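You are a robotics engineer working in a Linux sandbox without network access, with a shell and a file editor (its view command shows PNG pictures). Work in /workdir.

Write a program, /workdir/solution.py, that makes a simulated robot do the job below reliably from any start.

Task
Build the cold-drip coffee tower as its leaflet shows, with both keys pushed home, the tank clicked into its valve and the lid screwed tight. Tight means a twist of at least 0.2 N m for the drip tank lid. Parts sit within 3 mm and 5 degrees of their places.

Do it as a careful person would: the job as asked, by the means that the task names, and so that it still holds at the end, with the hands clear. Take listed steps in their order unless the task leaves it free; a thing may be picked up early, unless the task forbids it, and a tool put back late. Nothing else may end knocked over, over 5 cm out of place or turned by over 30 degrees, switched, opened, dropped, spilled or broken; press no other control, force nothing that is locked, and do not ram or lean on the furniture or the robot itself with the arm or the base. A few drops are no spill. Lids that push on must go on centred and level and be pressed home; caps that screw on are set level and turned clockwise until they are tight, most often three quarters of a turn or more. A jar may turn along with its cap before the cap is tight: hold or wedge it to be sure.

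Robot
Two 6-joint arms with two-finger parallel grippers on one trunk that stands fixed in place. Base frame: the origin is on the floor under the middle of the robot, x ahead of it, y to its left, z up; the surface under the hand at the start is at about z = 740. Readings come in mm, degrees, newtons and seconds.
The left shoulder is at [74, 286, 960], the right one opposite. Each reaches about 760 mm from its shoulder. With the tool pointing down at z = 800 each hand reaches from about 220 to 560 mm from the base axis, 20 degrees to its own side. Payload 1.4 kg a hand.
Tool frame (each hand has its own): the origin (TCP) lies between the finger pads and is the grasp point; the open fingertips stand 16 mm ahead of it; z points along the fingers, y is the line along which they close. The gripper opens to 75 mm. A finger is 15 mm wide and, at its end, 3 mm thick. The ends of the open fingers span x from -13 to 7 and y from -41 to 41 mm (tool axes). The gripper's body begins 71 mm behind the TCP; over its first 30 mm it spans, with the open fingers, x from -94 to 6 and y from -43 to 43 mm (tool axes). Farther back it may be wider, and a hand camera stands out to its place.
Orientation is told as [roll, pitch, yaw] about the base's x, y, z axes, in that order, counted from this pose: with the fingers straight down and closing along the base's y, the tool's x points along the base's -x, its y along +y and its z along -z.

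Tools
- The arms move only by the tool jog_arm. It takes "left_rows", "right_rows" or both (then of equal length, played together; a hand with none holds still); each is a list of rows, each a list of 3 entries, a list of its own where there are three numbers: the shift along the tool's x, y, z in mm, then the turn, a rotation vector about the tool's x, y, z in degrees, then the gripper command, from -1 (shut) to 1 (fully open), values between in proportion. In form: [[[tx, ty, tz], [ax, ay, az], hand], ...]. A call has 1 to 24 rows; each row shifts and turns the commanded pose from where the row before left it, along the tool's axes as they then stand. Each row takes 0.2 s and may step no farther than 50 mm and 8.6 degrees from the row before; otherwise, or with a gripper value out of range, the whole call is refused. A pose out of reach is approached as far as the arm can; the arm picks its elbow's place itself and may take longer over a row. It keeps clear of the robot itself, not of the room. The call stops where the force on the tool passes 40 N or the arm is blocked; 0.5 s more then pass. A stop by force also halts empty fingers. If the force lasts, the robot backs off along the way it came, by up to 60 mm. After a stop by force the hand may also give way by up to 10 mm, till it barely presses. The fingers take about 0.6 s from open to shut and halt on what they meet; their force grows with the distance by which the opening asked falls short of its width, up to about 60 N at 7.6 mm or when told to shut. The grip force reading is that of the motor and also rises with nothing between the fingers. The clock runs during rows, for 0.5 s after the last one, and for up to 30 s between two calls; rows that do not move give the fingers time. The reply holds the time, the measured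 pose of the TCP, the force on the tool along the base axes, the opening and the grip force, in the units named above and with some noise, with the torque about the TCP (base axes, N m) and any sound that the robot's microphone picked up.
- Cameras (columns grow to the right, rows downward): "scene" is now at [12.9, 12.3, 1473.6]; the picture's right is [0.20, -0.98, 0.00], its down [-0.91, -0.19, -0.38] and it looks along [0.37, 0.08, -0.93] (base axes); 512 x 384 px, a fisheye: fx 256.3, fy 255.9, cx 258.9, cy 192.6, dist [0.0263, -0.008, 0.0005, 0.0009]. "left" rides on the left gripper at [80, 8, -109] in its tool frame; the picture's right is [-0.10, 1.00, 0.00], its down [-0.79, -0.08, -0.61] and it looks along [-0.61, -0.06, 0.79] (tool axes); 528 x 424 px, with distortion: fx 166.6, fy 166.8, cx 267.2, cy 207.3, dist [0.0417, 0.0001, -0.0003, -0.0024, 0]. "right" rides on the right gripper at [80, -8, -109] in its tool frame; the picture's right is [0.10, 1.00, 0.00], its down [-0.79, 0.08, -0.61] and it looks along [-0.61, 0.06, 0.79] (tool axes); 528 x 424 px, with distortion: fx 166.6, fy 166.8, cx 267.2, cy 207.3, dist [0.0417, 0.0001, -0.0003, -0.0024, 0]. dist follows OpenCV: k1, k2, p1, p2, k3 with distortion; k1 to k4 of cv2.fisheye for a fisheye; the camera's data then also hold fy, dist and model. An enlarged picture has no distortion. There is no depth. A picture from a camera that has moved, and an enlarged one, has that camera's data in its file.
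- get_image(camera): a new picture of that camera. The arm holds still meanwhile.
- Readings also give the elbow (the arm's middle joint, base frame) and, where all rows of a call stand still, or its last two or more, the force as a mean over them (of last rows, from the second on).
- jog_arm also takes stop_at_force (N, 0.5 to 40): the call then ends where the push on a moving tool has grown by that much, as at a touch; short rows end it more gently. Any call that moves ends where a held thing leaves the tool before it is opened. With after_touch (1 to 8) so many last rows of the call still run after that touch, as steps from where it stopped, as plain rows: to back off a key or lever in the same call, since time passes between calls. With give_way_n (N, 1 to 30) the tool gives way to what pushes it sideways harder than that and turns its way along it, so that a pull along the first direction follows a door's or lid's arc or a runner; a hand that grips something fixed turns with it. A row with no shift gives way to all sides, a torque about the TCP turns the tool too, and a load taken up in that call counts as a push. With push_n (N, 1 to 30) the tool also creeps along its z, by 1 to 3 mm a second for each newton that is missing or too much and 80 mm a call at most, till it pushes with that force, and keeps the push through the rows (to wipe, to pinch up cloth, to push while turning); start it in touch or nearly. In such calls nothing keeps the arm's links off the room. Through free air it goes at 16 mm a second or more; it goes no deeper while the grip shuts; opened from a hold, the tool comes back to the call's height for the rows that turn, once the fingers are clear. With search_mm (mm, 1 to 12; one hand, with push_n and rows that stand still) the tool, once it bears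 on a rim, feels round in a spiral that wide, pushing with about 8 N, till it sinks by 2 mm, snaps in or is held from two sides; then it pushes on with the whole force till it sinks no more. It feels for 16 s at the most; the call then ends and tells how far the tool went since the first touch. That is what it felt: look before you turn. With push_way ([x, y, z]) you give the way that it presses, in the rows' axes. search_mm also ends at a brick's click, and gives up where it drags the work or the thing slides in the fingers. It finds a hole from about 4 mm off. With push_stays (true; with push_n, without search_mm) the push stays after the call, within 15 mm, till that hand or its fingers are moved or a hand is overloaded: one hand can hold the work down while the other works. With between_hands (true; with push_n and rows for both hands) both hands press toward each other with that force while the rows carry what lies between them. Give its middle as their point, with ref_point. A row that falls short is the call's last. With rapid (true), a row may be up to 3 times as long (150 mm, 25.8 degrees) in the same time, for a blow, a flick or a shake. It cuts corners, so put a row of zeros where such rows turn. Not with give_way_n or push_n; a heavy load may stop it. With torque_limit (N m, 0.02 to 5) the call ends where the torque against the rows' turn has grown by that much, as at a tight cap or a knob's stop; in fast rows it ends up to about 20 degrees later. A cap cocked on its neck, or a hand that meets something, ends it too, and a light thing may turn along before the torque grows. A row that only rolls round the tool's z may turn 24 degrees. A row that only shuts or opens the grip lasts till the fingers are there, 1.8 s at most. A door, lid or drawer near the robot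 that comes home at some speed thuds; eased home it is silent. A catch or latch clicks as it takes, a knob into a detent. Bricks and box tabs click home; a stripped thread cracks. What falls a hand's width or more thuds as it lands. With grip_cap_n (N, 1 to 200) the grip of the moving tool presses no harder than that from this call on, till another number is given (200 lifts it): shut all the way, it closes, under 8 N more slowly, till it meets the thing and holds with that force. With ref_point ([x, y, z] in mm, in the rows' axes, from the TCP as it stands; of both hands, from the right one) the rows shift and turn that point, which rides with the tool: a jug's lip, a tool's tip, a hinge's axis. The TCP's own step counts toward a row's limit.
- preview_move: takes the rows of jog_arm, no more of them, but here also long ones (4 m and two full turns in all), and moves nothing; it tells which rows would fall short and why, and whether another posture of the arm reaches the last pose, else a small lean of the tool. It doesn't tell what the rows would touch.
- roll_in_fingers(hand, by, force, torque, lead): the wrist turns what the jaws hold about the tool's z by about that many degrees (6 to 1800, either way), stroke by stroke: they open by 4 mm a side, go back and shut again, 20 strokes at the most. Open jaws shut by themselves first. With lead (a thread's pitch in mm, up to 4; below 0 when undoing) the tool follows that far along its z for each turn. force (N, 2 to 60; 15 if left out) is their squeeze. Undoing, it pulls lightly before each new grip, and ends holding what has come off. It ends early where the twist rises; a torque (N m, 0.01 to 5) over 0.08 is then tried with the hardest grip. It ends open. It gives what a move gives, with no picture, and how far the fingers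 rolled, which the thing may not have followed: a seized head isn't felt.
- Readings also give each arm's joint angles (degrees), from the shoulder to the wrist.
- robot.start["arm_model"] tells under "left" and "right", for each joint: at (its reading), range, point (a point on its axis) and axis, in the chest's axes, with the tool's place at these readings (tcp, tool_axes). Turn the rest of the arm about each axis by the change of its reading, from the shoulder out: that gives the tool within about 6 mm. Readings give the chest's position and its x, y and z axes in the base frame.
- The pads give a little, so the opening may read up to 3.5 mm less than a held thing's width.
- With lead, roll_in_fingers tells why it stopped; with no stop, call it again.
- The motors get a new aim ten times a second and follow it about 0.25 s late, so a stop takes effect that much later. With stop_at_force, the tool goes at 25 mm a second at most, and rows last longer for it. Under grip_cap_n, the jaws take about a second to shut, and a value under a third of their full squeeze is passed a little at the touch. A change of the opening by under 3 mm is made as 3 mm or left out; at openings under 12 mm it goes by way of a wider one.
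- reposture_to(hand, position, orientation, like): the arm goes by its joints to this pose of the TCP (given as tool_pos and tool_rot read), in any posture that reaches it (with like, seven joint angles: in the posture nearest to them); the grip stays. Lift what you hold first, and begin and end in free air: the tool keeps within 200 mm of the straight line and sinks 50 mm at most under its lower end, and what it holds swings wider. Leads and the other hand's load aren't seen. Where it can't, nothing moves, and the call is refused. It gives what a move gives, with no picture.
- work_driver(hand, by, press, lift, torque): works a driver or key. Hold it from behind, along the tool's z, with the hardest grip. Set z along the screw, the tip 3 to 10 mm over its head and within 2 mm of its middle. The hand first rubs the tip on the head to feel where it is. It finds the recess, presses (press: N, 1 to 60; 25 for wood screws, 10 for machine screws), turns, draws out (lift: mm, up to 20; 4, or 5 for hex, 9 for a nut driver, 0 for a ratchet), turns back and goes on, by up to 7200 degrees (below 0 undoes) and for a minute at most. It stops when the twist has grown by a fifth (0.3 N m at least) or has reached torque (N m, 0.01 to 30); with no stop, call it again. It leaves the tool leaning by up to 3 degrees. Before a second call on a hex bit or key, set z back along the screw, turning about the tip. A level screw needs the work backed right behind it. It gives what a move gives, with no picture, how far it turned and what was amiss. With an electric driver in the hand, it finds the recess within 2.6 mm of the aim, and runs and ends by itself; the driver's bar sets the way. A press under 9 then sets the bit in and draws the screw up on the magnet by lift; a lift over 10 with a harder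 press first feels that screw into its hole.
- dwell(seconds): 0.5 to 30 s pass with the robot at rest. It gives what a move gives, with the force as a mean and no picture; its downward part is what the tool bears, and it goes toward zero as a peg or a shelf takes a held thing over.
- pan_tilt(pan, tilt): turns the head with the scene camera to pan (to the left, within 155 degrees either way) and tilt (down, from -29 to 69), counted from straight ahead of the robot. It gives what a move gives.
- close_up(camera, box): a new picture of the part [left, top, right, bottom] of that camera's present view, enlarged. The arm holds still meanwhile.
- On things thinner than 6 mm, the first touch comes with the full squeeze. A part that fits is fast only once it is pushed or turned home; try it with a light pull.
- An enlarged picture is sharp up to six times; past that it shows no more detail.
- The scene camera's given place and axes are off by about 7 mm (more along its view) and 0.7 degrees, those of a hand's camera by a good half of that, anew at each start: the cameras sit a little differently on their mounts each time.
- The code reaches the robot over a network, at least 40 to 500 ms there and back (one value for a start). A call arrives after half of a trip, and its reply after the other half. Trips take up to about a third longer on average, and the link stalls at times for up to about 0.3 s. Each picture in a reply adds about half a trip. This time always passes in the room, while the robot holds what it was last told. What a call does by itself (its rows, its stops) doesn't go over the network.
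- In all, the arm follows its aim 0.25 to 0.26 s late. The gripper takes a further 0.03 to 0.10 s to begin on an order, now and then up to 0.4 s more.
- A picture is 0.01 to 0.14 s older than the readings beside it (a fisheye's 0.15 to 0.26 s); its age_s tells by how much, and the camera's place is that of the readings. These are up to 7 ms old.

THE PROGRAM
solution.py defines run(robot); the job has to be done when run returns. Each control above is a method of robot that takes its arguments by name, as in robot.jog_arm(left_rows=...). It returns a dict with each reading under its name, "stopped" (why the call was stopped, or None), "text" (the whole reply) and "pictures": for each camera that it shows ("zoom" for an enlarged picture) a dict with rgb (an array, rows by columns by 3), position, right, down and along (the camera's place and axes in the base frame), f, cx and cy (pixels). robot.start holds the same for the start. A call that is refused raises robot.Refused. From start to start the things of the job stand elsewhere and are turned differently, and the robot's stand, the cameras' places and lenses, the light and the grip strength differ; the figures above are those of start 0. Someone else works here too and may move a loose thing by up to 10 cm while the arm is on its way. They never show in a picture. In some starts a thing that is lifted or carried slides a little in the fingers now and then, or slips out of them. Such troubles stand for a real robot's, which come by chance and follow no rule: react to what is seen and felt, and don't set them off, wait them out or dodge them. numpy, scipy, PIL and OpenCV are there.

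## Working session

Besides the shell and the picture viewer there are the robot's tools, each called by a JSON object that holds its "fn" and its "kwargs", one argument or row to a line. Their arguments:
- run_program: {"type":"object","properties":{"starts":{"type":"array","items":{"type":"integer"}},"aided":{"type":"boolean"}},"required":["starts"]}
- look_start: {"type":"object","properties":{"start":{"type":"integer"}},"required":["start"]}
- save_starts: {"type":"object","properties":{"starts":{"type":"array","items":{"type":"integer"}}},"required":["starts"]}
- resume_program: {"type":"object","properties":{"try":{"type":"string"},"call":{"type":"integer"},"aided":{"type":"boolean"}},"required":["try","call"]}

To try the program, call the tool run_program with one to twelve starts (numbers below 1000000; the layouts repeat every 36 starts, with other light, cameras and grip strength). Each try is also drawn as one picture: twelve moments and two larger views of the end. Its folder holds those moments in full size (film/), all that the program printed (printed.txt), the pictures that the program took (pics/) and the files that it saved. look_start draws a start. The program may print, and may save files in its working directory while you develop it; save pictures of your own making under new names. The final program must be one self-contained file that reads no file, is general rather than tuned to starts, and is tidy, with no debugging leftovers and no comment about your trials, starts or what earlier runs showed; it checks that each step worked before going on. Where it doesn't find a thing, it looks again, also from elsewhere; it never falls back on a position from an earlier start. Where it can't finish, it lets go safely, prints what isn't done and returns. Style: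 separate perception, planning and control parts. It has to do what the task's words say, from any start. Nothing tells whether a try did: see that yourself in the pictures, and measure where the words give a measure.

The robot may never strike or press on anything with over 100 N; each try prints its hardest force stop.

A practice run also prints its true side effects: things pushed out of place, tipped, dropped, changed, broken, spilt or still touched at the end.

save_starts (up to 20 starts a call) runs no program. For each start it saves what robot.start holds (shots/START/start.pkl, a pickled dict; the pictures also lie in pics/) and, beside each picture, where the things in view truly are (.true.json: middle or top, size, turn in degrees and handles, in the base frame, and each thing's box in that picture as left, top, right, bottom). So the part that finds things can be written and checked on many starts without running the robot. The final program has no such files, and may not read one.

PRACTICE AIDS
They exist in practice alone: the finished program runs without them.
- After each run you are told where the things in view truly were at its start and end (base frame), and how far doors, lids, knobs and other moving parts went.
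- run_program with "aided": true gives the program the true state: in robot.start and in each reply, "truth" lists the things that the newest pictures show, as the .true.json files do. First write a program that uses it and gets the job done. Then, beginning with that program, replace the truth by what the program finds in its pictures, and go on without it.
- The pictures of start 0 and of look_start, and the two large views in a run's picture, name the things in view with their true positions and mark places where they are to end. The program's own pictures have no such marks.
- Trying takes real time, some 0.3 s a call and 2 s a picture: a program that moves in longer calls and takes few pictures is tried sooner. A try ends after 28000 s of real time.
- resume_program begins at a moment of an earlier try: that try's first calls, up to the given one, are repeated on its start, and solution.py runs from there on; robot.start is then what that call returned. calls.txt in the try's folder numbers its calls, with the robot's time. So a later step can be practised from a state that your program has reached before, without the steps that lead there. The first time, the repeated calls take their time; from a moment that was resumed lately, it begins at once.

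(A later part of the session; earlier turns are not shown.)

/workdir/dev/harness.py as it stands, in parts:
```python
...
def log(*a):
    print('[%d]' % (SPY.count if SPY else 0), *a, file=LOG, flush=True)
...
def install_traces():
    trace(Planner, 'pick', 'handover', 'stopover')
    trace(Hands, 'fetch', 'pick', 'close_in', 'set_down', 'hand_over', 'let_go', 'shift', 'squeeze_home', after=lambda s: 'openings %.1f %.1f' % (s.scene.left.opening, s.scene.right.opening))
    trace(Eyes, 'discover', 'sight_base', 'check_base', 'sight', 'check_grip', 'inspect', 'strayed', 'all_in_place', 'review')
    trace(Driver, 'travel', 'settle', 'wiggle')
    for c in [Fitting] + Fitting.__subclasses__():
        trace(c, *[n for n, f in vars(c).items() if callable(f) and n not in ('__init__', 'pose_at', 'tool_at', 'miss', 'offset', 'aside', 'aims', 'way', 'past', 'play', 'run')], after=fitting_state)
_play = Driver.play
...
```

View /workdir/runs/024_start3/film.png

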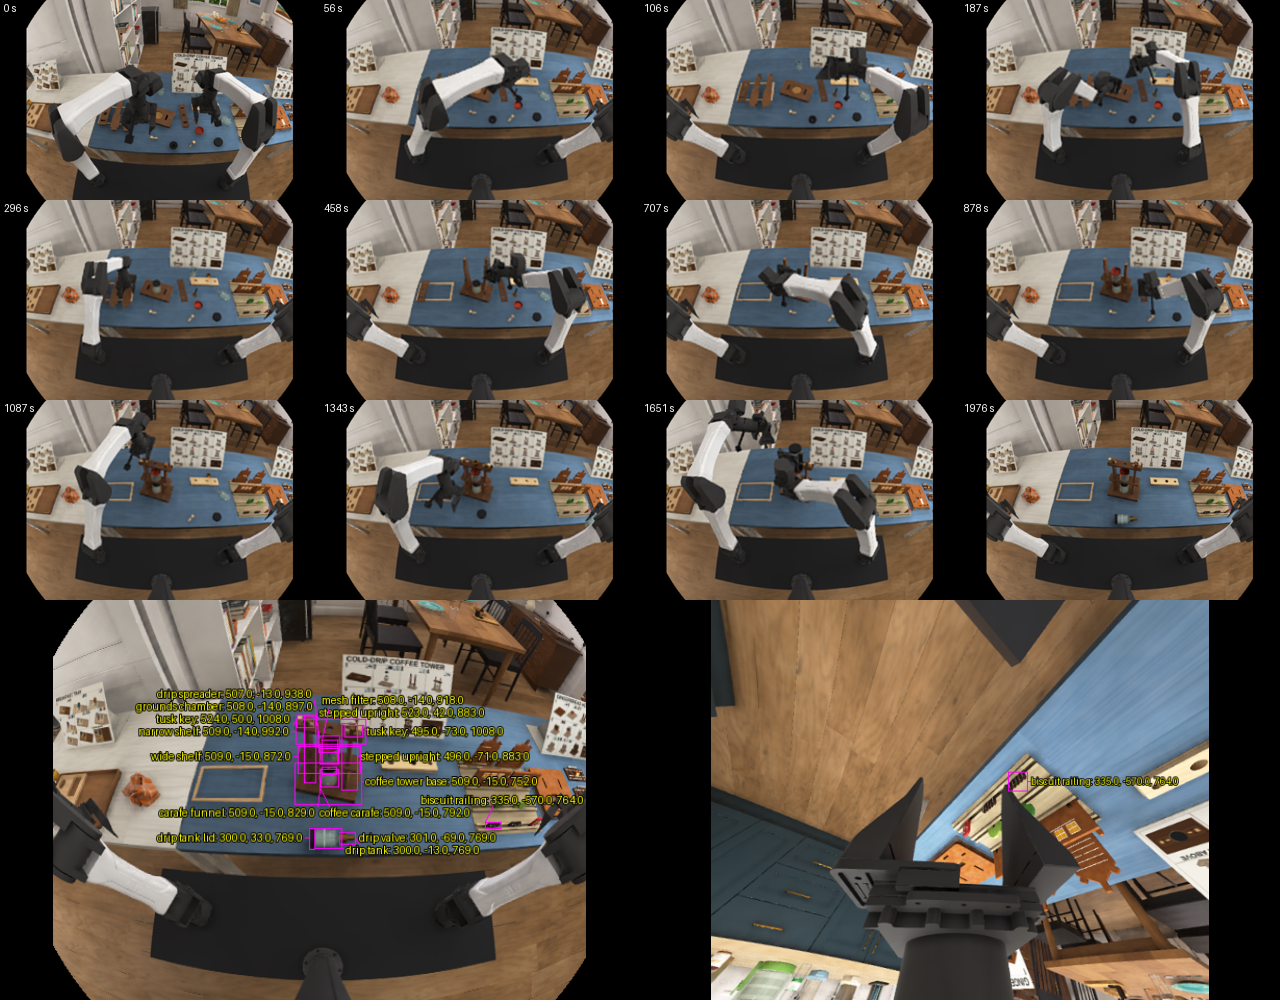

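```bash
cd /workdir; cat > dev/lg.sh <<'EOF'
#!/bin/bash
# usage: lg.sh RUN FROM TO [width] : condensed log
grep -v "travel\|    fit\|truth gaps\|CHECKPOINT\|check_base -> True\|strayed .* -> \[\]\|  sits\|all_in_place -> True\|call_helper\|\] present\|  work_in\|\] enter\|\] release\|\] verify\|  hover\|    settle\| inspect \[\|\] go_home" /workdir/runs/$1/log.txt | sed -n "/===== $2 /,/===== $3 /p" | sed -E 's/ \([0-9.]+s\)//; s/ lead \[[^]]*\]//; s/ -> None//; s/\[\[P.*\]\]//; s/ +/ /g; s/\[ /[/g' | cut -c1-${4:-170}
EOF
chmod +x dev/lg.sh; dev/lg.sh 024_start3 16 19 | head -190
```

```text
[603] ===== 16 seating the valve
[608] pick -> Hold(right t45 w32@[-6.4 0. 43.4] c0.0 o52) 
[611] sight right valve -> True 
[616] close_in right valve Grasp [-0.7 -0. 0.7] openings 75.0 30.8
[618] check_grip right -> 0.83 
[618] pick valve Hold(right t45 w32@[-6.4 0. 43.4] c0.0 o52) openings 75.0 30.8
[618] fetch valve Purpose -> Hold(right t45 w32@[-6.6 0.7 42.4] c2.1 o44) openings 75.0 30.8
[621] check_grip right -> 0.82 
[622] watch_with left -> True off 49.9 aside [4.2 1.5 -0. ] turn [0.6 -0.2 -0.7] F [-1.7 0.5 -1.4]
[625] gauge 26 -> [0.81,0.85] off 49.7 aside [4.6 1.3 -0. ] turn [0.6 -0.1 -0.5] F [-1.7 0.5 -1.4]
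[629] gauge 26 -> [0.80,0.83] off 28.8 aside [1.8 -0. -0. ] turn [0.4 0.6 -0.4] F [1.7 -1.3 0.4]
[631] settle right P[510.6 29.8 1043.2] [25.6 -1.1 34.5] 0.70 [0. 0. -1.] -> 0.09 
[632] advance 20.50 2.00 -> True off 20.3 aside [4. -2.4 -0. ] turn [0.9 1.3 -0.2] F [0. -0.7 -0.6]
[636] let_go right 44.00 [-0.6 -0.3 0.7] base openings 75.0 43.8
[639] inspect -> 0.88 off 0.4 aside [0.4 -0.4 -0. ] turn [0.1 0. -0.1] F [1.2 -0.7 1.8]
[639] DONE 16 seating the valve: call 639 (+36) t 1259 real 1975
[639] ===== 17 screwing the lid on
[645] stopover [[2.56,right,Grasp],[2.92,right,Grasp],[3.09,right,Grasp],[3.10,right,Grasp]] -> [[2.56,right,Grasp],Hold(right t0 w58@[0. 0. 18.5] c1.3 o75)] 
[647] sight right lid -> True 
[651] close_in right lid Grasp [-0. 0. 1.] openings 75.0 58.0
[653] check_grip right -> 0.71 
[653] pick lid Hold(right t0 w58@[0. 0. 18.5] c1.2 o75) openings 75.0 58.0
[653] stopover [[0.00,right,Grasp]] -> [[0.00,right,Grasp],Hold(right t0 w59@[0.9 0.8 19.6] c1.0 o75)] 
[656] check_grip right -> 0.77 
[661] let_go right 75.00 [-0. -0. 1.] openings 75.0 75.0
[661] set_down lid Hold(right t0 w59@[0.9 0.8 19.6] c1.0 o75) openings 75.0 75.0
[661] shift lid Purpose openings 75.0 75.0
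[661] pick -> Hold(right t0 w58@[-5. 0. 33.] c2.8 o75) 
[664] sight right tank -> True 
[668] close_in right tank Grasp [-0. -0. 1.] openings 75.0 57.2
[670] check_grip right -> 0.53 
[670] pick tank Hold(right t0 w58@[-5. 0. 33.] c2.8 o75) openings 75.0 57.2
[670] fetch tank Purpose -> Hold(right t89 w58@[-8.5 -1.1 28.4] c1.0 o70) openings 75.0 57.2
[670] pick -> Hold(left t0 w58@[0. 0. 17.] c1.8 o75) 
[674] sight left lid -> True 
[678] close_in left lid Grasp [-0. -0. 1.] openings 58.0 57.2
[680] check_grip left -> 0.71 
[680] pick lid Hold(left t0 w58@[0. 0. 17.] c1.8 o75) openings 58.0 57.2
[680] fetch lid Purpose -> Hold(left t0 w59@[-1.7 -0.5 15.3] c0.0 o75) openings 58.0 57.2
[686] check_grip right -> 0.60 
[688] check_grip left -> 0.71 
[691] gauge 9 -> [0.51,0.39] off 30.1 aside [-7. -0.6 0. ] turn [-0.1 -0.5 -0.5] F [-0.6 0.4 -0.6]
[695] gauge 9 -> [0.49,0.38] off 15.0 aside [-3.2 -1.2 0. ] turn [0. 0.3 -0.8] F [1.5 -0.4 0.3]
[701] settle left P[439.2 314.7 958.2] [-2.2 -0.6 15.3] 0.70 [0. 0. -1.] -> 0.19 
[703] advance 3.60 2.00 -> False off 6.5 aside [0.2 0.1 0. ] turn [-0.3 -0.1 -0.1] F [0.9 -0.4 3.3]
[704] stir 1.50 2.00 off 5.7 aside [-0.9 -0.1 0. ] turn [-0. -0.6 -0.4] F [-0.4 0.1 0.4]
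[705] advance 3.60 2.00 -> False off 5.8 aside [-1.1 0.2 0. ] turn [-0.1 -0.7 -0.4] F [1.3 -0.9 2.9]
[706] stir 3.00 2.00 off 1.5 aside [-3. -0.1 0. ] turn [-0. -0.5 -0.4] F [-1.3 2.1 0.9]
[707] advance 3.60 2.00 -> True off 1.9 aside [-3.1 -0. 0. ] turn [-0.1 -0.6 -0.3] F [0.7 -0.2 1.9]
[709] advance -3 3.00 -> False off 0.8 aside [-2.7 -1.1 0. ] turn [0. -1.1 -0.2] F [1.9 -1.2 3.9]
[710] twist -> -0.08 off 0.8 aside [-2.7 -0.9 0. ] turn [-0. -1.1 -0.3] F [1.1 -1.1 4. ]
[710] twist -> -0.08 off 0.8 aside [-2.7 -0.9 0. ] turn [-0. -1.1 -0.3] F [1.1 -1.1 4. ]
[711] swing [5. 10.] 0.81 3.00 off 1.1 aside [-3. -1.7 0. ] turn [-0.3 -1.1 -9.3] F [2.2 -3. 3.2]
[711] twist -> 0.04 off 1.1 aside [-3. -1.7 0. ] turn [-0.3 -1.1 -9.3] F [2.2 -3. 3.2]
[711] angle 10 twist 0.04 off 1.1 aside [-3. -1.7 0. ] turn [-0.3 -1.1 -9.3] F [2.2 -3. 3.2] [0.07, 0.0, 0.09] [-0.04, -0.02, -0.06] 58.0 57.2
[711] twist -> 0.04 off 1.1 aside [-3. -1.7 0. ] turn [-0.3 -1.1 -9.3] F [2.2 -3. 3.2]
[711] twist -> 0.04 off 1.1 aside [-3. -1.7 0. ] turn [-0.3 -1.1 -9.3] F [2.2 -3. 3.2]
[712] swing [15. 20.] 0.81 3.00 off 0.8 aside [-2.8 -1.9 0. ] turn [-0.4 -1. -19.2] F [-1.7 2.6 1.1]
[712] twist -> 0.05 off 0.8 aside [-2.8 -1.9 0. ] turn [-0.4 -1. -19.2] F [-1.7 2.6 1.1]
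[712] angle 20 twist 0.05 off 0.8 aside [-2.8 -1.9 0. ] turn [-0.4 -1. -19.2] F [-1.7 2.6 1.1] [0.02, -0.23, 0.1] [-0.03, 0.17, -0.03] 58.0 57.2
[712] twist -> 0.05 off 0.8 aside [-2.8 -1.9 0. ] turn [-0.4 -1. -19.2] F [-1.7 2.6 1.1]
[712] twist -> 0.05 off 0.8 aside [-2.8 -1.9 0. ] turn [-0.4 -1. -19.2] F [-1.7 2.6 1.1]
[713] swing [25. 30.] 0.81 3.00 off 0.8 aside [-2.5 -1.7 0. ] turn [-0.8 -0.7 -29.4] F [-1.2 1.1 1.7]
[713] twist -> -0.02 off 0.8 aside [-2.5 -1.7 0. ] turn [-0.8 -0.7 -29.4] F [-1.2 1.1 1.7]
[713] angle 30 twist -0.02 off 0.8 aside [-2.5 -1.7 0. ] turn [-0.8 -0.7 -29.4] F [-1.2 1.1 1.7] [-0.01, -0.08, 0.07] [0.03, 0.17, -0.05] 58.0 57.2
[713] twist -> -0.02 off 0.8 aside [-2.5 -1.7 0. ] turn [-0.8 -0.7 -29.4] F [-1.2 1.1 1.7]
[713] twist -> -0.02 off 0.8 aside [-2.5 -1.7 0. ] turn [-0.8 -0.7 -29.4] F [-1.2 1.1 1.7]
[714] swing [35. 40.] 0.81 3.00 off 0.5 aside [-1.8 -1.3 0. ] turn [-0.9 -0.8 -39.2] F [-1.4 2.4 0.6]
[714] twist -> 0.04 off 0.5 aside [-1.8 -1.3 0. ] turn [-0.9 -0.8 -39.2] F [-1.4 2.4 0.6]
[714] angle 40 twist 0.04 off 0.5 aside [-1.8 -1.3 0. ] turn [-0.9 -0.8 -39.2] F [-1.4 2.4 0.6] [-0.11, -0.23, 0.05] [0.06, 0.19, -0.03] 58.0 57.2
[714] twist -> 0.04 off 0.5 aside [-1.8 -1.3 0. ] turn [-0.9 -0.8 -39.2] F [-1.4 2.4 0.6]
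[714] twist -> 0.04 off 0.5 aside [-1.8 -1.3 0. ] turn [-0.9 -0.8 -39.2] F [-1.4 2.4 0.6]
[715] swing [45. 50.] 0.81 3.00 off 1.0 aside [-1.7 -1.5 0. ] turn [-1.2 -1.2 -49. ] F [2.1 0.8 3.5]
[715] twist -> 0.07 off 1.0 aside [-1.7 -1.5 0. ] turn [-1.2 -1.2 -49. ] F [2.1 0.8 3.5]
[715] angle 50 twist 0.07 off 1.0 aside [-1.7 -1.5 0. ] turn [-1.2 -1.2 -49. ] F [2.1 0.8 3.5] [-0.09, 0.06, 0.1] [0.13, 0.08, -0.1] 58.0 57.2
[715] twist -> 0.07 off 1.0 aside [-1.7 -1.5 0. ] turn [-1.2 -1.2 -49. ] F [2.1 0.8 3.5]
[715] twist -> 0.07 off 1.0 aside [-1.7 -1.5 0. ] turn [-1.2 -1.2 -49. ] F [2.1 0.8 3.5]
[716] swing [55. 60.] 0.81 3.00 off 0.2 aside [-1.5 -1.5 0. ] turn [-1.3 -1. -59. ] F [-3. 2.9 1.1]
[716] twist -> 0.04 off 0.2 aside [-1.5 -1.5 0. ] turn [-1.3 -1. -59. ] F [-3. 2.9 1.1]
[716] angle 60 twist 0.04 off 0.2 aside [-1.5 -1.5 0. ] turn [-1.3 -1. -59. ] F [-3. 2.9 1.1] [-0.16, -0.25, 0.06] [0.11, 0.16, -0.03] 58.0 57.2
[716] twist -> 0.04 off 0.2 aside [-1.5 -1.5 0. ] turn [-1.3 -1. -59. ] F [-3. 2.9 1.1]
[716] twist -> 0.04 off 0.2 aside [-1.5 -1.5 0. ] turn [-1.3 -1. -59. ] F [-3. 2.9 1.1]
[717] swing [65. 70.] 0.81 3.00 off 0.2 aside [-1.4 -1.4 0. ] turn [-1.6 -1.2 -69.2] F [2.2 0.3 2.8]
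[717] twist -> -0.01 off 0.2 aside [-1.4 -1.4 0. ] turn [-1.6 -1.2 -69.2] F [2.2 0.3 2.8]
[717] angle 70 twist -0.01 off 0.2 aside [-1.4 -1.4 0. ] turn [-1.6 -1.2 -69.2] F [2.2 0.3 2.8] [-0.11, -0.08, 0.07] [0.11, 0.13, -0.04] 58.0 57.2
[717] twist -> -0.01 off 0.2 aside [-1.4 -1.4 0. ] turn [-1.6 -1.2 -69.2] F [2.2 0.3 2.8]
[717] twist -> -0.01 off 0.2 aside [-1.4 -1.4 0. ] turn [-1.6 -1.2 -69.2] F [2.2 0.3 2.8]
[718] swing [75. 80.] 0.81 3.00 off -0.0 aside [-1.1 -1.9 -0. ] turn [-1.5 -1.1 -79. ] F [1.5 0.8 1.6]
[718] twist -> 0.02 off -0.0 aside [-1.1 -1.9 -0. ] turn [-1.5 -1.1 -79. ] F [1.5 0.8 1.6]
[718] angle 80 twist 0.02 off -0.0 aside [-1.1 -1.9 -0. ] turn [-1.5 -1.1 -79. ] F [1.5 0.8 1.6] [-0.26, -0.11, 0.03] [0.31, 0.11, -0.04] 58.0 57.2
[718] twist -> 0.02 off -0.0 aside [-1.1 -1.9 -0. ] turn [-1.5 -1.1 -79. ] F [1.5 0.8 1.6]
[718] twist -> 0.02 off -0.0 aside [-1.1 -1.9 -0. ] turn [-1.5 -1.1 -79. ] F [1.5 0.8 1.6]
[719] swing [85. 90.] 0.81 3.00 off 0.0 aside [-0.9 -1.7 0. ] turn [-1.5 -1.6 -89. ] F [0.6 0.3 3.2]
[719] twist -> 0.04 off 0.0 aside [-0.9 -1.7 0. ] turn [-1.5 -1.6 -89. ] F [0.6 0.3 3.2]
[719] angle 90 twist 0.04 off 0.0 aside [-0.9 -1.7 0. ] turn [-1.5 -1.6 -89. ] F [0.6 0.3 3.2] [-0.29, 0.0, 0.08] [0.25, 0.1, -0.03] 58.0 57.2
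[719] twist -> 0.04 off 0.0 aside [-0.9 -1.7 0. ] turn [-1.5 -1.6 -89. ] F [0.6 0.3 3.2]
[719] twist -> 0.04 off 0.0 aside [-0.9 -1.7 0. ] turn [-1.5 -1.6 -89. ] F [0.6 0.3 3.2]
[720] swing [95. 100.] 0.81 3.00 off 0.2 aside [-1. -1.9 0. ] turn [-1.4 -1.4 -99.2] F [2.6 -3.3 4.9]
[720] twist -> -0.01 off 0.2 aside [-1. -1.9 0. ] turn [-1.4 -1.4 -99.2] F [2.6 -3.3 4.9]
[720] angle 100 twist -0.01 off 0.2 aside [-1. -1.9 0. ] turn [-1.4 -1.4 -99.2] F [2.6 -3.3 4.9] [-0.19, -0.02, 0.09] [0.18, 0.05, -0.03] 58.0 57.2
[720] screw 3.00 -> 100.00 off 0.2 aside [-1. -1.9 0. ] turn [-1.4 -1.4 -99.2] F [2.6 -3.3 4.9]
[720] twist -> -0.01 off 0.2 aside [-1. -1.9 0. ] turn [-1.4 -1.4 -99.2] F [2.6 -3.3 4.9]
[723] swing [100.00,93.33,86.67,80.00] 0.18 0.00 off 0.7 aside [0.6 -1.5 0. ] turn [0.1 -0.4 -0.4] F [-0.4 -0.2 -0.7]
[724] twist -> -0.04 off 1.0 aside [-1.3 0.4 0. ] turn [-0.4 -1. -0.1] F [1.4 -1. -0.3]
[724] twist -> -0.04 off 1.0 aside [-1.3 0.4 0. ] turn [-0.4 -1. -0.1] F [1.4 -1. -0.3]
[725] swing [5. 10.] 0.97 1.00 off 0.3 aside [-2. -0.3 0. ] turn [-0.8 -0.7 -9.7] F [1.6 -3.5 0.8]
[725] twist -> -0.01 off 0.3 aside [-2. -0.3 0. ] turn [-0.8 -0.7 -9.7] F [1.6 -3.5 0.8]
[725] angle 10 twist -0.01 off 0.3 aside [-2. -0.3 0. ] turn [-0.8 -0.7 -9.7] F [1.6 -3.5 0.8] [-0.02, 0.05, 0.09] [-0.01, 0.06, -0.08] 58.8 57.2
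[725] twist -> -0.01 off 0.3 aside [-2. -0.3 0. ] turn [-0.8 -0.7 -9.7] F [1.6 -3.5 0.8]
[725] twist -> -0.01 off 0.3 aside [-2. -0.3 0. ] turn [-0.8 -0.7 -9.7] F [1.6 -3.5 0.8]
[726] swing [15. 20.] 0.97 1.00 off 0.4 aside [-1.9 -1. 0. ] turn [-0.9 -0.6 -19.3] F [1.4 -2.1 -0.1]
[726] twist -> 0.06 off 0.4 aside [-1.9 -1. 0. ] turn [-0.9 -0.6 -19.3] F [1.4 -2.1 -0.1]
[726] angle 20 twist 0.06 off 0.4 aside [-1.9 -1. 0. ] turn [-0.9 -0.6 -19.3] F [1.4 -2.1 -0.1] [0.06, -0.05, 0.07] [0.04, 0.06, -0.03] 58.8 57.2
[726] twist -> 0.06 off 0.4 aside [-1.9 -1. 0. ] turn [-0.9 -0.6 -19.3] F [1.4 -2.1 -0.1]
[726] twist -> 0.06 off 0.4 aside [-1.9 -1. 0. ] turn [-0.9 -0.6 -19.3] F [1.4 -2.1 -0.1]
[727] swing [25. 30.] 0.97 1.00 off -0.0 aside [-1.1 -1.4 -0. ] turn [-1. -0.5 -29.2] F [0.1 0.4 0.8]
[727] twist -> 0.07 off -0.0 aside [-1.1 -1.4 -0. ] turn [-1. -0.5 -29.2] F [0.1 0.4 0.8]
[727] angle 30 twist 0.07 off -0.0 aside [-1.1 -1.4 -0. ] turn [-1. -0.5 -29.2] F [0.1 0.4 0.8] [-0.06, -0.02, 0.06] [-0.02, 0.06, -0.02] 58.8 57.2
[727] twist -> 0.07 off -0.0 aside [-1.1 -1.4 -0. ] turn [-1. -0.5 -29.2] F [0.1 0.4 0.8]
[727] twist -> 0.07 off -0.0 aside [-1.1 -1.4 -0. ] turn [-1. -0.5 -29.2] F [0.1 0.4 0.8]
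[728] swing [35. 40.] 0.97 1.00 off -0.3 aside [-0.9 -1.5 -0. ] turn [-1. -0.5 -39. ] F [-2.1 0.9 -0.2]
[728] twist -> 0.09 off -0.3 aside [-0.9 -1.5 -0. ] turn [-1. -0.5 -39. ] F [-2.1 0.9 -0.2]
[728] angle 40 twist 0.09 off -0.3 aside [-0.9 -1.5 -0. ] turn [-1. -0.5 -39. ] F [-2.1 0.9 -0.2] [0.0, -0.09, 0.11] [0.03, 0.14, -0.03] 58.8 57.2
[728] twist -> 0.09 off -0.3 aside [-0.9 -1.5 -0. ] turn [-1. -0.5 -39. ] F [-2.1 0.9 -0.2]
[728] twist -> 0.09 off -0.3 aside [-0.9 -1.5 -0. ] turn [-1. -0.5 -39. ] F [-2.1 0.9 -0.2]
[729] swing [45. 50.] 0.97 1.00 off -0.1 aside [-0.5 -1.3 -0. ] turn [-1.2 -0.2 -49.2] F [1.4 -2.1 2.4]
[729] twist -> 0.05 off -0.1 aside [-0.5 -1.3 -0. ] turn [-1.2 -0.2 -49.2] F [1.4 -2.1 2.4]
[729] angle 50 twist 0.05 off -0.1 aside [-0.5 -1.3 -0. ] turn [-1.2 -0.2 -49.2] F [1.4 -2.1 2.4] [-0.14, -0.04, 0.1] [0.09, 0.1, -0.02] 58.8 57.2
[729] twist -> 0.05 off -0.1 aside [-0.5 -1.3 -0. ] turn [-1.2 -0.2 -49.2] F [1.4 -2.1 2.4]
[729] twist -> 0.05 off -0.1 aside [-0.5 -1.3 -0. ] turn [-1.2 -0.2 -49.2] F [1.4 -2.1 2.4]
[730] swing [55. 60.] 0.97 1.00 off -0.5 aside [-0.4 -2.3 -0. ] turn [-1.1 -0.2 -59. ] F [-2.6 2.1 -0.8]
[730] twist -> 0.06 off -0.5 aside [-0.4 -2.3 -0. ] turn [-1.1 -0.2 -59. ] F [-2.6 2.1 -0.8]
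[730] angle 60 twist 0.06 off -0.5 aside [-0.4 -2.3 -0. ] turn [-1.1 -0.2 -59. ] F [-2.6 2.1 -0.8] [-0.08, -0.22, 0.05] [0.09, 0.22, -0.03] 58.8 57.2
[730] twist -> 0.06 off -0.5 aside [-0.4 -2.3 -0. ] turn [-1.1 -0.2 -59. ] F [-2.6 2.1 -0.8]
[730] twist -> 0.06 off -0.5 aside [-0.4 -2.3 -0. ] turn [-1.1 -0.2 -59. ] F [-2.6 2.1 -0.8]
[731] swing [65. 70.] 0.97 1.00 off -0.6 aside [-0.2 -2.1 -0. ] turn [-1.1 -0.4 -68.9] F [-1.7 0.6 -0.1]
[731] twist -> 0.09 off -0.6 aside [-0.2 -2.1 -0. ] turn [-1.1 -0.4 -68.9] F [-1.7 0.6 -0.1]
[731] angle 70 twist 0.09 off -0.6 aside [-0.2 -2.1 -0. ] turn [-1.1 -0.4 -68.9] F [-1.7 0.6 -0.1] [-0.11, -0.12, 0.08] [0.08, 0.19, -0.03] 58.8 57.2
[731] twist -> 0.09 off -0.6 aside [-0.2 -2.1 -0. ] turn [-1.1 -0.4 -68.9] F [-1.7 0.6 -0.1]
[731] twist -> 0.09 off -0.6 aside [-0.2 -2.1 -0. ] turn [-1.1 -0.4 -68.9] F [-1.7 0.6 -0.1]
[732] swing [75. 80.] 0.97 1.00 off -0.6 aside [-0.5 -2. -0. ] turn [-1.2 -0.7 -78.7] F [0.3 0.4 0.5]
[732] twist -> 0.12 off -0.6 aside [-0.5 -2. -0. ] turn [-1.2 -0.7 -78.7] F [0.3 0.4 0.5]
[732] angle 80 twist 0.12 off -0.6 aside [-0.5 -2. -0. ] turn [-1.2 -0.7 -78.7] F [0.3 0.4 0.5] [-0.12, 0.04, 0.05] [0.13, 0.08, -0.08] 58.8 57.2
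[732] twist -> 0.12 off -0.6 aside [-0.5 -2. -0. ] turn [-1.2 -0.7 -78.7] F [0.3 0.4 0.5]
[732] twist -> 0.12 off -0.6 aside [-0.5 -2. -0. ] turn [-1.2 -0.7 -78.7] F [0.3 0.4 0.5]
[733] swing [85. 90.] 0.97 1.00 off -0.8 aside [-0.4 -3.1 -0. ] turn [-1.1 -0.5 -88.8] F [-1.8 2.3 0.6]
[733] twist -> 0.07 off -0.8 aside [-0.4 -3.1 -0. ] turn [-1.1 -0.5 -88.8] F [-1.8 2.3 0.6]
[733] angle 90 twist 0.07 off -0.8 aside [-0.4 -3.1 -0. ] turn [-1.1 -0.5 -88.8] F [-1.8 2.3 0.6] [-0.1, -0.1, 0.04] [0.1, 0.15, 0.0] 58.8 57.2
[733] twist -> 0.07 off -0.8 aside [-0.4 -3.1 -0. ] turn [-1.1 -0.5 -88.8] F [-1.8 2.3 0.6]
[733] twist -> 0.07 off -0.8 aside [-0.4 -3.1 -0. ] turn [-1.1 -0.5 -88.8] F [-1.8 2.3 0.6]
[734] swing [95. 100.] 0.97 1.00 off -0.6 aside [-0.7 -2.7 -0. ] turn [-1. -0.5 -98.9] F [1.5 -1.9 2.6]
[734] twist -> 0.05 off -0.6 aside [-0.7 -2.7 -0. ] turn [-1. -0.5 -98.9] F [1.5 -1.9 2.6]
[734] angle 100 twist 0.05 off -0.6 aside [-0.7 -2.7 -0. ] turn [-1. -0.5 -98.9] F [1.5 -1.9 2.6] [-0.14, 0.0, 0.07] [0.12, 0.06, -0.04] 58.8 57.2
[734] screw 1.00 -> 100.00 off -0.6 aside [-0.7 -2.7 -0. ] turn [-1. -0.5 -98.9] F [1.5 -1.9 2.6]
[734] twist -> 0.05 off -0.6 aside [-0.7 -2.7 -0. ] turn [-1. -0.5 -98.9] F [1.5 -1.9 2.6]
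[737] swing [100.00,93.33,86.67,80.00] -0.61 0.00 off 0.6 aside [0.1 -1.4 0. ] turn [-0.2 -0.5 -0.7] F [0. -2. 0.2]
[738] twist -> -0.08 off 0.5 aside [-2.1 -0.7 0. ] turn [-0.3 -0.8 -0.2] F [-1.5 0.1 -0.5]
[738] twist -> -0.08 off 0.5 aside [-2.1 -0.7 0. ] turn [-0.3 -0.8 -0.2] F [-1.5 0.1 -0.5]
[739] swing [5. 10.] 0.52 1.00 off 0.1 aside [-2.5 -1.4 0. ] turn [-0.3 -0.8 -9.2] F [-1.8 2.2 -0.2]
[739] twist -> 0.06 off 0.1 aside [-2.5 -1.4 0. ] turn [-0.3 -0.8 -9.2] F [-1.8 2.2 -0.2]
[739] angle 10 twist 0.06 off 0.1 aside [-2.5 -1.4 0. ] turn [-0.3 -0.8 -9.2] F [-1.8 2.2 -0.2] [0.04, -0.17, 0.08] [-0.09, 0.2, -0.02] 58.8 57.2
[739] twist -> 0.06 off 0.1 aside [-2.5 -1.4 0. ] turn [-0.3 -0.8 -9.2] F [-1.8 2.2 -0.2]
[739] twist -> 0.06 off 0.1 aside [-2.5 -1.4 0. ] turn [-0.3 -0.8 -9.2] F [-1.8 2.2 -0.2]
[740] swing [15. 20.] 0.52 1.00 off -0.3 aside [-2.4 -1.6 -0. ] turn [-0.4 -0.6 -18.8] F [-0.6 1.5 0.8]
[740] twist -> 0.12 off -0.3 aside [-2.4 -1.6 -0. ] turn [-0.4 -0.6 -18.8] F [-0.6 1.5 0.8]
[740] angle 20 twist 0.12 off -0.3 aside [-2.4 -1.6 -0. ] turn [-0.4 -0.6 -18.8] F [-0.6 1.5 0.8] [0.03, -0.15, 0.06] [-0.02, 0.15, -0.01] 58.8 57.2
[740] twist -> 0.12 off -0.3 aside [-2.4 -1.6 -0. ] turn [-0.4 -0.6 -18.8] F [-0.6 1.5 0.8]
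[740] twist -> 0.12 off -0.3 aside [-2.4 -1.6 -0. ] turn [-0.4 -0.6 -18.8] F [-0.6 1.5 0.8]
[741] swing [25. 30.] 0.52 1.00 off -0.4 aside [-2.3 -1.6 -0. ] turn [-0.8 -0.4 -29. ] F [-0.3 0.1 -0.3]
[741] twist -> 0.07 off -0.4 aside [-2.3 -1.6 -0. ] turn [-0.8 -0.4 -29. ] F [-0.3 0.1 -0.3]
[741] angle 30 twist 0.07 off -0.4 aside [-2.3 -1.6 -0. ] turn [-0.8 -0.4 -29. ] F [-0.3 0.1 -0.3] [0.0, -0.06, 0.08] [-0.01, 0.07, -0.08] 58.8 57.2
[741] twist -> 0.07 off -0.4 aside [-2.3 -1.6 -0. ] turn [-0.8 -0.4 -29. ] F [-0.3 0.1 -0.3]
[741] twist -> 0.07 off -0.4 aside [-2.3 -1.6 -0. ] turn [-0.8 -0.4 -29. ] F [-0.3 0.1 -0.3]
[742] swing [35. 40.] 0.52 1.00 off -0.8 aside [-2.9 -2.5 -0. ] turn [-0.9 -0.7 -39. ] F [-0.2 -2.3 1. ]
[742] twist -> 0.04 off -0.8 aside [-2.9 -2.5 -0. ] turn [-0.9 -0.7 -39. ] F [-0.2 -2.3 1. ]
[742] angle 40 twist 0.04 off -0.8 aside [-2.9 -2.5 -0. ] turn [-0.9 -0.7 -39. ] F [-0.2 -2.3 1. ] [0.07, 0.02, 0.09] [-0.02, 0.02, -0.06] 58.8 57.2
[742] twist -> 0.04 off -0.8 aside [-2.9 -2.5 -0. ] turn [-0.9 -0.7 -39. ] F [-0.2 -2.3 1. ]
[742] twist -> 0.04 off -0.8 aside [-2.9 -2.5 -0. ] turn [-0.9 -0.7 -39. ] F [-0.2 -2.3 1. ]
[743] swing [45. 50.] 0.52 1.00 off -0.9 aside [-1.9 -2. -0. ] turn [-0.8 -0.6 -48.9] F [-2. 1.8 -0.1]
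[743] twist -> 0.07 off -0.9 aside [-1.9 -2. -0. ] turn [-0.8 -0.6 -48.9] F [-2. 1.8 -0.1]
[743] angle 50 twist 0.07 off -0.9 aside [-1.9 -2. -0. ] turn [-0.8 -0.6 -48.9] F [-2. 1.8 -0.1] [-0.07, 0.0, 0.09] [0.07, 0.02, -0.04] 58.8 57.2
[743] twist -> 0.07 off -0.9 aside [-1.9 -2. -0. ] turn [-0.8 -0.6 -48.9] F [-2. 1.8 -0.1]
[743] twist -> 0.07 off -0.9 aside [-1.9 -2. -0. ] turn [-0.8 -0.6 -48.9] F [-2. 1.8 -0.1]
[744] swing [55. 60.] 0.52 1.00 off -0.7 aside [-1.8 -2.3 -0. ] turn [-0.8 -0.4 -59.1] F [-4.4 5.2 -0.6]
[744] twist -> 0.03 off -0.7 aside [-1.8 -2.3 -0. ] turn [-0.8 -0.4 -59.1] F [-4.4 5.2 -0.6]
[744] angle 60 twist 0.03 off -0.7 aside [-1.8 -2.3 -0. ] turn [-0.8 -0.4 -59.1] F [-4.4 5.2 -0.6] [-0.07, -0.2, 0.1] [0.04, 0.24, 0.02] 58.8 57.2
[744] twist -> 0.03 off -0.7 aside [-1.8 -2.3 -0. ] turn [-0.8 -0.4 -59.1] F [-4.4 5.2 -0.6]
[744] twist -> 0.03 off -0.7 aside [-1.8 -2.3 -0. ] turn [-0.8 -0.4 -59.1] F [-4.4 5.2 -0.6]
[745] swing [65. 70.] 0.52 1.00 off -0.8 aside [-1.3 -2. -0. ] turn [-0.8 -0.4 -68.8] F [-1.8 2. -0.3]
[745] twist -> 0.09 off -0.8 aside [-1.3 -2. -0. ] turn [-0.8 -0.4 -68.8] F [-1.8 2. -0.3]
```

```bash
cd /workdir; sed -i "s/'offset', 'aside', 'aims',/'offset', 'aside', 'twist', 'swing', 'sits', 'aims',/" dev/harness.py; dev/lg.sh 024_start3 17 18 | grep "angle\|lid \[" | tail -n +28 | sed -E 's/aside.*F \[[^]]*\]//' ; dev/lg.sh 024_start3 17 18 | tail -4;  dev/lg.sh 024_start3 18 19 | head -50; grep -n "SOUND\|STOPPED" runs/024_start*/log.txt | cut -c1-200
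```

```text
[746] angle 80 twist 0.07 off -0.6  [-0.15, 0.03, 0.12] [0.13, 0.02, -0.05] 58.8 57.2
[747] angle 90 twist 0.06 off -0.9  [-0.13, -0.06, 0.1] [0.1, 0.07, 0.0] 58.8 57.2
[748] angle 100 twist 0.09 off -1.1  [-0.22, -0.08, 0.04] [0.22, 0.0, -0.02] 58.8 57.2
[753] angle 10 twist 0.04 off -2.7  [0.04, -0.15, 0.04] [0.05, 0.13, 0.03] 58.0 57.2
[754] angle 20 twist 0.06 off -2.9  [0.01, 0.07, 0.08] [0.04, -0.03, -0.07] 58.0 57.2
[755] angle 30 twist 0.08 off -2.9  [0.04, -0.19, 0.11] [-0.02, 0.22, -0.01] 58.0 57.2
[756] angle 40 twist 0.08 off -2.8  [-0.03, -0.08, 0.1] [0.0, 0.13, -0.07] 58.0 57.2
[757] angle 50 twist 0.08 off -3.0  [0.05, -0.05, 0.06] [0.01, 0.09, -0.07] 58.0 57.2
[758] angle 60 twist 0.10 off -3.1  [-0.04, -0.01, 0.05] [0.13, 0.01, -0.01] 58.0 57.2
[759] angle 70 twist 0.05 off -3.4  [-0.17, -0.17, 0.11] [0.12, 0.2, -0.01] 58.0 57.2
[760] angle 80 twist 0.08 off -3.4  [-0.19, 0.04, 0.07] [0.21, 0.0, -0.03] 58.0 57.2
[761] angle 90 twist 0.07 off -3.3  [-0.17, -0.01, 0.09] [0.21, 0.05, -0.01] 58.0 57.2
[762] angle 100 twist 0.03 off -3.5  [-0.2, 0.03, 0.1] [0.24, 0.06, -0.03] 58.0 57.2
[767] angle 10 twist 0.10 off -6.6  [0.03, -0.07, 0.06] [0.0, 0.06, -0.03] 58.8 57.2
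[768] angle 20 twist 0.15 off -6.6  [-0.02, 0.1, 0.1] [0.07, -0.07, -0.05] 58.8 57.2
[769] angle 30 twist 0.11 off -6.6  [0.0, -0.2, 0.11] [-0.03, 0.15, -0.01] 58.8 57.2
[770] angle 40 twist 0.07 off -6.8  [0.06, 0.03, 0.12] [-0.04, 0.05, -0.06] 58.8 57.2
[771] angle 50 twist 0.05 off -7.1  [-0.07, -0.14, 0.08] [0.02, 0.22, -0.07] 58.8 57.2
[772] angle 60 twist 0.13 off -7.0  [-0.11, 0.02, 0.06] [0.1, 0.03, -0.06] 58.8 57.2
[773] angle 70 twist 0.11 off -7.3  [-0.13, 0.0, 0.11] [0.12, 0.03, -0.04] 58.8 57.2
[774] angle 80 twist 0.11 off -7.3  [-0.24, 0.01, 0.05] [0.23, 0.04, -0.04] 58.8 57.2
[775] angle 90 twist 0.06 off -7.5  [-0.2, -0.04, 0.09] [0.22, 0.08, -0.01] 58.8 57.2
[776] angle 100 twist 0.08 off -7.4  [-0.25, 0.0, 0.08] [0.27, -0.01, -0.04] 58.8 57.2
[781] angle 10 twist 0.14 off -10.1  [-0.06, 0.12, 0.08] [0.06, -0.07, -0.07] 58.2 57.2
[782] angle 20 twist 0.13 off -10.1  [0.0, 0.06, 0.1] [0.04, -0.08, -0.06] 58.2 57.2
[783] angle 30 twist 0.25 off -10.4  [-0.03, -0.13, 0.18] [0.02, 0.13, -0.13] 58.2 57.2
[784] angle 32 twist 0.31 off -10.3  [-0.08, 0.09, 0.3] [0.08, -0.04, -0.13] 58.2 57.2
[785] angle 35 twist 0.33 off -10.2  [-0.09, -0.15, 0.23] [0.05, 0.1, -0.18] 58.2 57.2
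[786] angle 38 twist 0.36 off -10.4  [0.03, 0.02, 0.33] [-0.05, -0.03, -0.31] 58.2 57.2
[787] angle 40 twist 0.40 off -10.1  [-0.04, 0.01, 0.34] [0.06, 0.05, -0.26] 58.2 57.2
[788] angle 42 twist 0.42 off -10.3  [-0.02, -0.02, 0.34] [-0.01, 0.01, -0.29] 58.2 57.2
[789] angle 45 twist 0.45 off -10.3  [0.01, 0.06, 0.43] [-0.01, -0.01, -0.35] 58.2 57.2
[795] lid [-1.1 0.3 84.8] [-0.7 1.4 40. ]
[795] inspect -> 0.43 off -2.2 aside [1.1 -0.3 -0. ] turn [-1.1 1. -0. ] F [-0.2 1.3 -0.9]
[795] lid [-1.1 0.3 84.8] [-0.7 1.4 40. ]
[796] DONE 17 screwing the lid on: call 796 (+157) t 1553 real 2421
[796] ===== 18 seating the tank
[796] ===== 18 seating the tank
[796] fetch tank Purpose -> Hold(right t87 w58@[-10.5 -0.3 26.2] c0.7 o70) openings 75.0 57.2
[799] check_grip right -> 0.56 
[800] watch_with left -> True off 36.5 aside [1.4 -2. -0. ] turn [0.7 1. -0.4] F [-1.2 -0.1 -1.8]
[803] gauge 14 -> [0.62,0.86] off 31.2 aside [0.7 -7.2 -0. ] turn [1.3 1. -0.9] F [-1.2 -0.1 -1.8]
[807] gauge 14 -> [0.63,0.86] off 24.2 aside [1.8 -0.8 -0. ] turn [-0. 0. -0.4] F [0.6 -0.3 -0.5]
[809] settle right P[511.4 34. 1050.9] [32. -0.7 7.1] 0.70 [0. 0. -1.] -> 0.13 
[810] advance 8.50 2.00 -> True off 9.0 aside [2.8 -1.4 -0. ] turn [0.6 1.7 0.1] F [-0.3 0.1 -0.7]
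[813] advance -3 3.00 -> False off 1.5 aside [0.6 -1.2 -0. ] turn [0.3 0.2 0.2] F [2.2 -1.1 2.9]
[818] SOUND heard: snap
[819] go_home TROUBLE the tank does not click into the valve
[820] PRINT seating the tank: the tank does not click into the valve
[832] review 
[832] fetch tank Purpose -> Hold(right t88 w58@[-5.9 0.7 32.2] c0.5 o70) openings 75.0 57.2
[835] check_grip right -> 0.49 
[836] check_grip right -> 0.45 
[837] watch_with left -> True off 41.1 aside [2.8 -5.5 -0. ] turn [8.2 0.4 -2. ] F [0.4 0.6 -0.8]
[840] gauge 14 -> [0.38,0.55] off 42.0 aside [1.5 -5.9 -0. ] turn [8.6 1.1 -1.9] F [0.4 0.6 -0.8]
[844] gauge 14 -> [0.33,0.47] off 22.4 aside [-0.5 -4.3 -0. ] turn [-2.9 0.3 -0.1] F [0.4 -0.5 -1.4]
[851] settle right P[516.2 33.3 1042. ] [23.4 -1.5 -0.2] 0.70 [0. 0. -1.] -> 1.99 
[855] advance 8.50 2.00 -> False off 15.5 aside [0. -3.3 -0. ] turn [0.1 0.7 -0. ] F [-0.2 1. -0.2]
[856] stir 1.50 2.00 off 12.3 aside [0.3 -3.3 -0. ] turn [0.4 1.2 0.2] F [-3.4 2.1 0.9]
[857] advance 8.50 2.00 -> False off 12.5 aside [-0.2 -3.1 -0. ] turn [0.1 0.3 0.1] F [2.2 0.2 1.3]
[858] stir 3.00 2.00 off 11.9 aside [0.3 -3.4 -0. ] turn [0.1 0.3 0.2] F [-6.1 2.3 0.5]
[859] advance 8.50 2.00 -> False off 12.2 aside [0.3 -3.4 -0. ] turn [0.1 0.2 0.1] F [-0.4 0.3 1.4]
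[863] gauge 14 -> [0.45,0.53] off 18.2 aside [-0.5 0.6 -0. ] turn [-4.6 1.6 0.4] F [-0.5 0.8 -3. ]
[867] gauge 14 -> [0.39,0.79] off 14.8 aside [0.5 -2.8 -0. ] turn [0.3 0.7 0.4] F [0.2 -0. -2.4]
[874] settle right P[514.3 33.7 1037.3] [18.5 -1.4 3.6] 0.70 [0. 0. -1.] -> 0.81 
[876] advance 8.50 2.00 -> False off 13.9 aside [0.5 -0.5 -0. ] turn [0.1 0.4 0.2] F [0.6 0.2 1.6]
[877] stir 1.50 2.00 off 13.5 aside [1.6 -1.1 -0. ] turn [0.3 0.4 0.1] F [-0.5 1. -0.1]
[878] advance 8.50 2.00 -> False off 13.5 aside [1.1 -1. -0. ] turn [0.3 0.5 0.1] F [-0.7 1.7 1.5]
[879] stir 3.00 2.00 off 13.5 aside [1.4 -1.2 -0. ] turn [0.2 0.2 0.3] F [-1.1 1.9 1.2]
[880] advance 8.50 2.00 -> False off 13.4 aside [1.5 -1.1 -0. ] turn [0.2 0.2 0.2] F [-1.8 0.4 0.7]
[884] gauge 14 -> [0.38,0.70] off 16.7 aside [0.1 0.5 -0. ] turn [0.3 1.9 0.3] F [-0.9 0.8 -3.1]
[888] gauge 14 -> [0.40,0.76] off 16.1 aside [-0. -1.4 -0. ] turn [1.8 -0.1 0.1] F [1.3 -0.8 -1.5]
[895] settle right P[512.6 33.9 1035.8] [17.1 -0.9 4.9] 0.70 [0. 0. -1.] -> 0.91 
[896] advance 8.50 2.00 -> False off 15.7 aside [-0.9 -0.3 -0. ] turn [0.3 -0.3 0.2] F [3.6 -1. 1.9]
[897] stir 1.50 2.00 off 14.9 aside [-0.2 -1.5 -0. ] turn [0.2 0. 0.4] F [0.1 0.1 0.6]
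[898] advance 8.50 2.00 -> False off 14.8 aside [-0.2 -1.5 -0. ] turn [0.2 -0.1 0.3] F [1.5 1.2 1. ]
[899] stir 3.00 2.00 off 15.1 aside [0.4 -1.5 -0. ] turn [0.1 0. 0.3] F [2.7 0.7 0.9]
[900] advance 8.50 2.00 -> False off 14.9 aside [0.5 -1.4 -0. ] turn [0.2 0. 0.2] F [-1.1 1.1 1.9]
[904] gauge 14 -> [0.43,0.73] off 18.5 aside [-0.7 0.7 -0. ] turn [-0.3 1.3 0.3] F [0.8 -0.7 -2.9]
[904] enter 14 TROUBLE the tank does not go in
[905] PRINT seating the tank: the tank does not go in
[917] check_base -> False 
[917] review 
[917] stopover [[0.00,right,Grasp]] -> [[0.00,right,Grasp],Hold(right t12 w59@[-5.9 0.8 15.9] c0.2 o75)] 
[920] check_grip right -> 0.43 
[921] check_grip right -> 0.42 
[926] let_go right 75.00 [-0.2 0. 1. ] openings 75.0 75.0
runs/024_start0/log.txt:605:[579] STOPPED jog_arm None ["left hand out of reach, approached as far as the arm can: row 2 (row 2: the arm would meet the robot's body; short by 3.0 mm and 0.0 degrees)"]
runs/024_start0/log.txt:606:[580] STOPPED jog_arm None ["left hand out of reach, approached as far as the arm can: row 1 (row 1: the arm would meet the robot's body; short by 12.0 mm and 1.0 degrees)"
runs/024_start0/log.txt:607:[581] STOPPED jog_arm None ["left hand out of reach, approached as far as the arm can: row 1 (row 1: the arm would meet the robot's body; short by 12.0 mm and 1.0 degrees)"
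runs/024_start0/log.txt:608:[582] STOPPED jog_arm None ["left hand out of reach, approached as far as the arm can: row 1 (row 1: the arm would meet the robot's body; short by 5.0 mm and 0.0 degrees)"]
runs/024_start0/log.txt:609:[583] STOPPED jog_arm None ["left hand out of reach, approached as far as the arm can: row 1 (row 1: the arm would meet the robot's body; short by 7.0 mm and 0.0 degrees)"]
runs/024_start0/log.txt:610:[584] STOPPED jog_arm None ["left hand out of reach, approached as far as the arm can: row 1 (row 1: the arm would meet the robot's body; short by 7.0 mm and 0.0 degrees)"]
runs/024_start0/log.txt:629:[606] STOPPED jog_arm None ["left hand out of reach, approached as far as the arm can: row 3 (row 3: the arm would meet the robot's body; short by 5.0 mm and 0.0 degrees)"]
runs/024_start0/log.txt:630:[607] STOPPED jog_arm None ["left hand out of reach, approached as far as the arm can: row 1 (row 1: the arm would meet the robot's body; short by 16.0 mm and 2.0 degrees)"
runs/024_start0/log.txt:631:[608] STOPPED jog_arm None ["left hand out of reach, approached as far as the arm can: row 1 (row 1: the arm would meet the robot's body; short by 17.0 mm and 2.0 degrees)"
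runs/024_start0/log.txt:632:[609] STOPPED jog_arm None ["left hand out of reach, approached as far as the arm can: row 1 (row 1: the arm would meet the robot's body; short by 8.0 mm and 0.0 degrees)"]
runs/024_start0/log.txt:633:[610] STOPPED jog_arm None ["left hand out of reach, approached as far as the arm can: row 1 (row 1: the arm would meet the robot's body; short by 8.0 mm and 0.0 degrees)"]
runs/024_start0/log.txt:634:[611] STOPPED jog_arm None ["left hand out of reach, approached as far as the arm can: row 1 (row 1: the arm would meet the robot's body; short by 7.0 mm and 0.0 degrees)"]
runs/024_start0/log.txt:653:[633] STOPPED jog_arm None ["left hand out of reach, approached as far as the arm can: row 2 (row 2: the arm would meet the robot's body; short by 6.0 mm and 0.0 degrees)"]
runs/024_start0/log.txt:654:[634] STOPPED jog_arm None ["left hand out of reach, approached as far as the arm can: row 1 (row 1: the arm would meet the robot's body; short by 16.0 mm and 2.0 degrees)"
runs/024_start0/log.txt:655:[635] STOPPED jog_arm None ["left hand out of reach, approached as far as the arm can: row 1 (row 1: the arm would meet the robot's body; short by 18.0 mm and 2.0 degrees)"
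runs/024_start0/log.txt:656:[636] STOPPED jog_arm None ["left hand out of reach, approached as far as the arm can: row 1 (row 1: the arm would meet the robot's body; short by 6.0 mm and 0.0 degrees)"]
runs/024_start0/log.txt:657:[637] STOPPED jog_arm None ["left hand out of reach, approached as far as the arm can: row 1 (row 1: the arm would meet the robot's body; short by 7.0 mm and 0.0 degrees)"]
runs/024_start0/log.txt:658:[638] STOPPED jog_arm None ["left hand out of reach, approached as far as the arm can: row 1 (row 1: the arm would meet the robot's body; short by 7.0 mm and 0.0 degrees)"]
runs/024_start0/log.txt:677:[660] STOPPED jog_arm None ["left hand out of reach, approached as far as the arm can: row 2 (row 2: the arm would meet the robot's body; short by 6.0 mm and 0.0 degrees)"]
runs/024_start0/log.txt:678:[661] STOPPED jog_arm None ["left hand out of reach, approached as far as the arm can: row 1 (row 1: the arm would meet the robot's body; short by 17.0 mm and 2.0 degrees)"
runs/024_start0/log.txt:679:[662] STOPPED jog_arm None ["left hand out of reach, approached as far as the arm can: row 1 (row 1: the arm would meet the robot's body; short by 16.0 mm and 2.0 degrees)"
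runs/024_start0/log.txt:680:[663] STOPPED jog_arm None ["left hand out of reach, approached as far as the arm can: row 1 (row 1: the arm would meet the robot's body; short by 6.0 mm and 0.0 degrees)"]
runs/024_start0/log.txt:681:[664] STOPPED jog_arm None ["left hand out of reach, approached as far as the arm can: row 1 (row 1: the arm would meet the robot's body; short by 8.0 mm and 0.0 degrees)"]
runs/024_start0/log.txt:682:[665] STOPPED jog_arm None ["left hand out of reach, approached as far as the arm can: row 1 (row 1: the arm would meet the robot's body; short by 7.0 mm and 0.0 degrees)"]
runs/024_start3/log.txt:1128:[818] SOUND heard: snap
runs/024_start3/log.txt:1230:[959] STOPPED jog_arm stopped in row 4 (right hand): the arm was blocked; the commanded pose is now the measured one ['stops so far: 1', 'stopped in row 4 (right hand): th
runs/024_start3/log.txt:1231:[960] STOPPED jog_arm stopped in row 8 (right hand): the arm was blocked; the commanded pose is now the measured one ['stops so far: 2', 'stopped in row 8 (right hand): th
```

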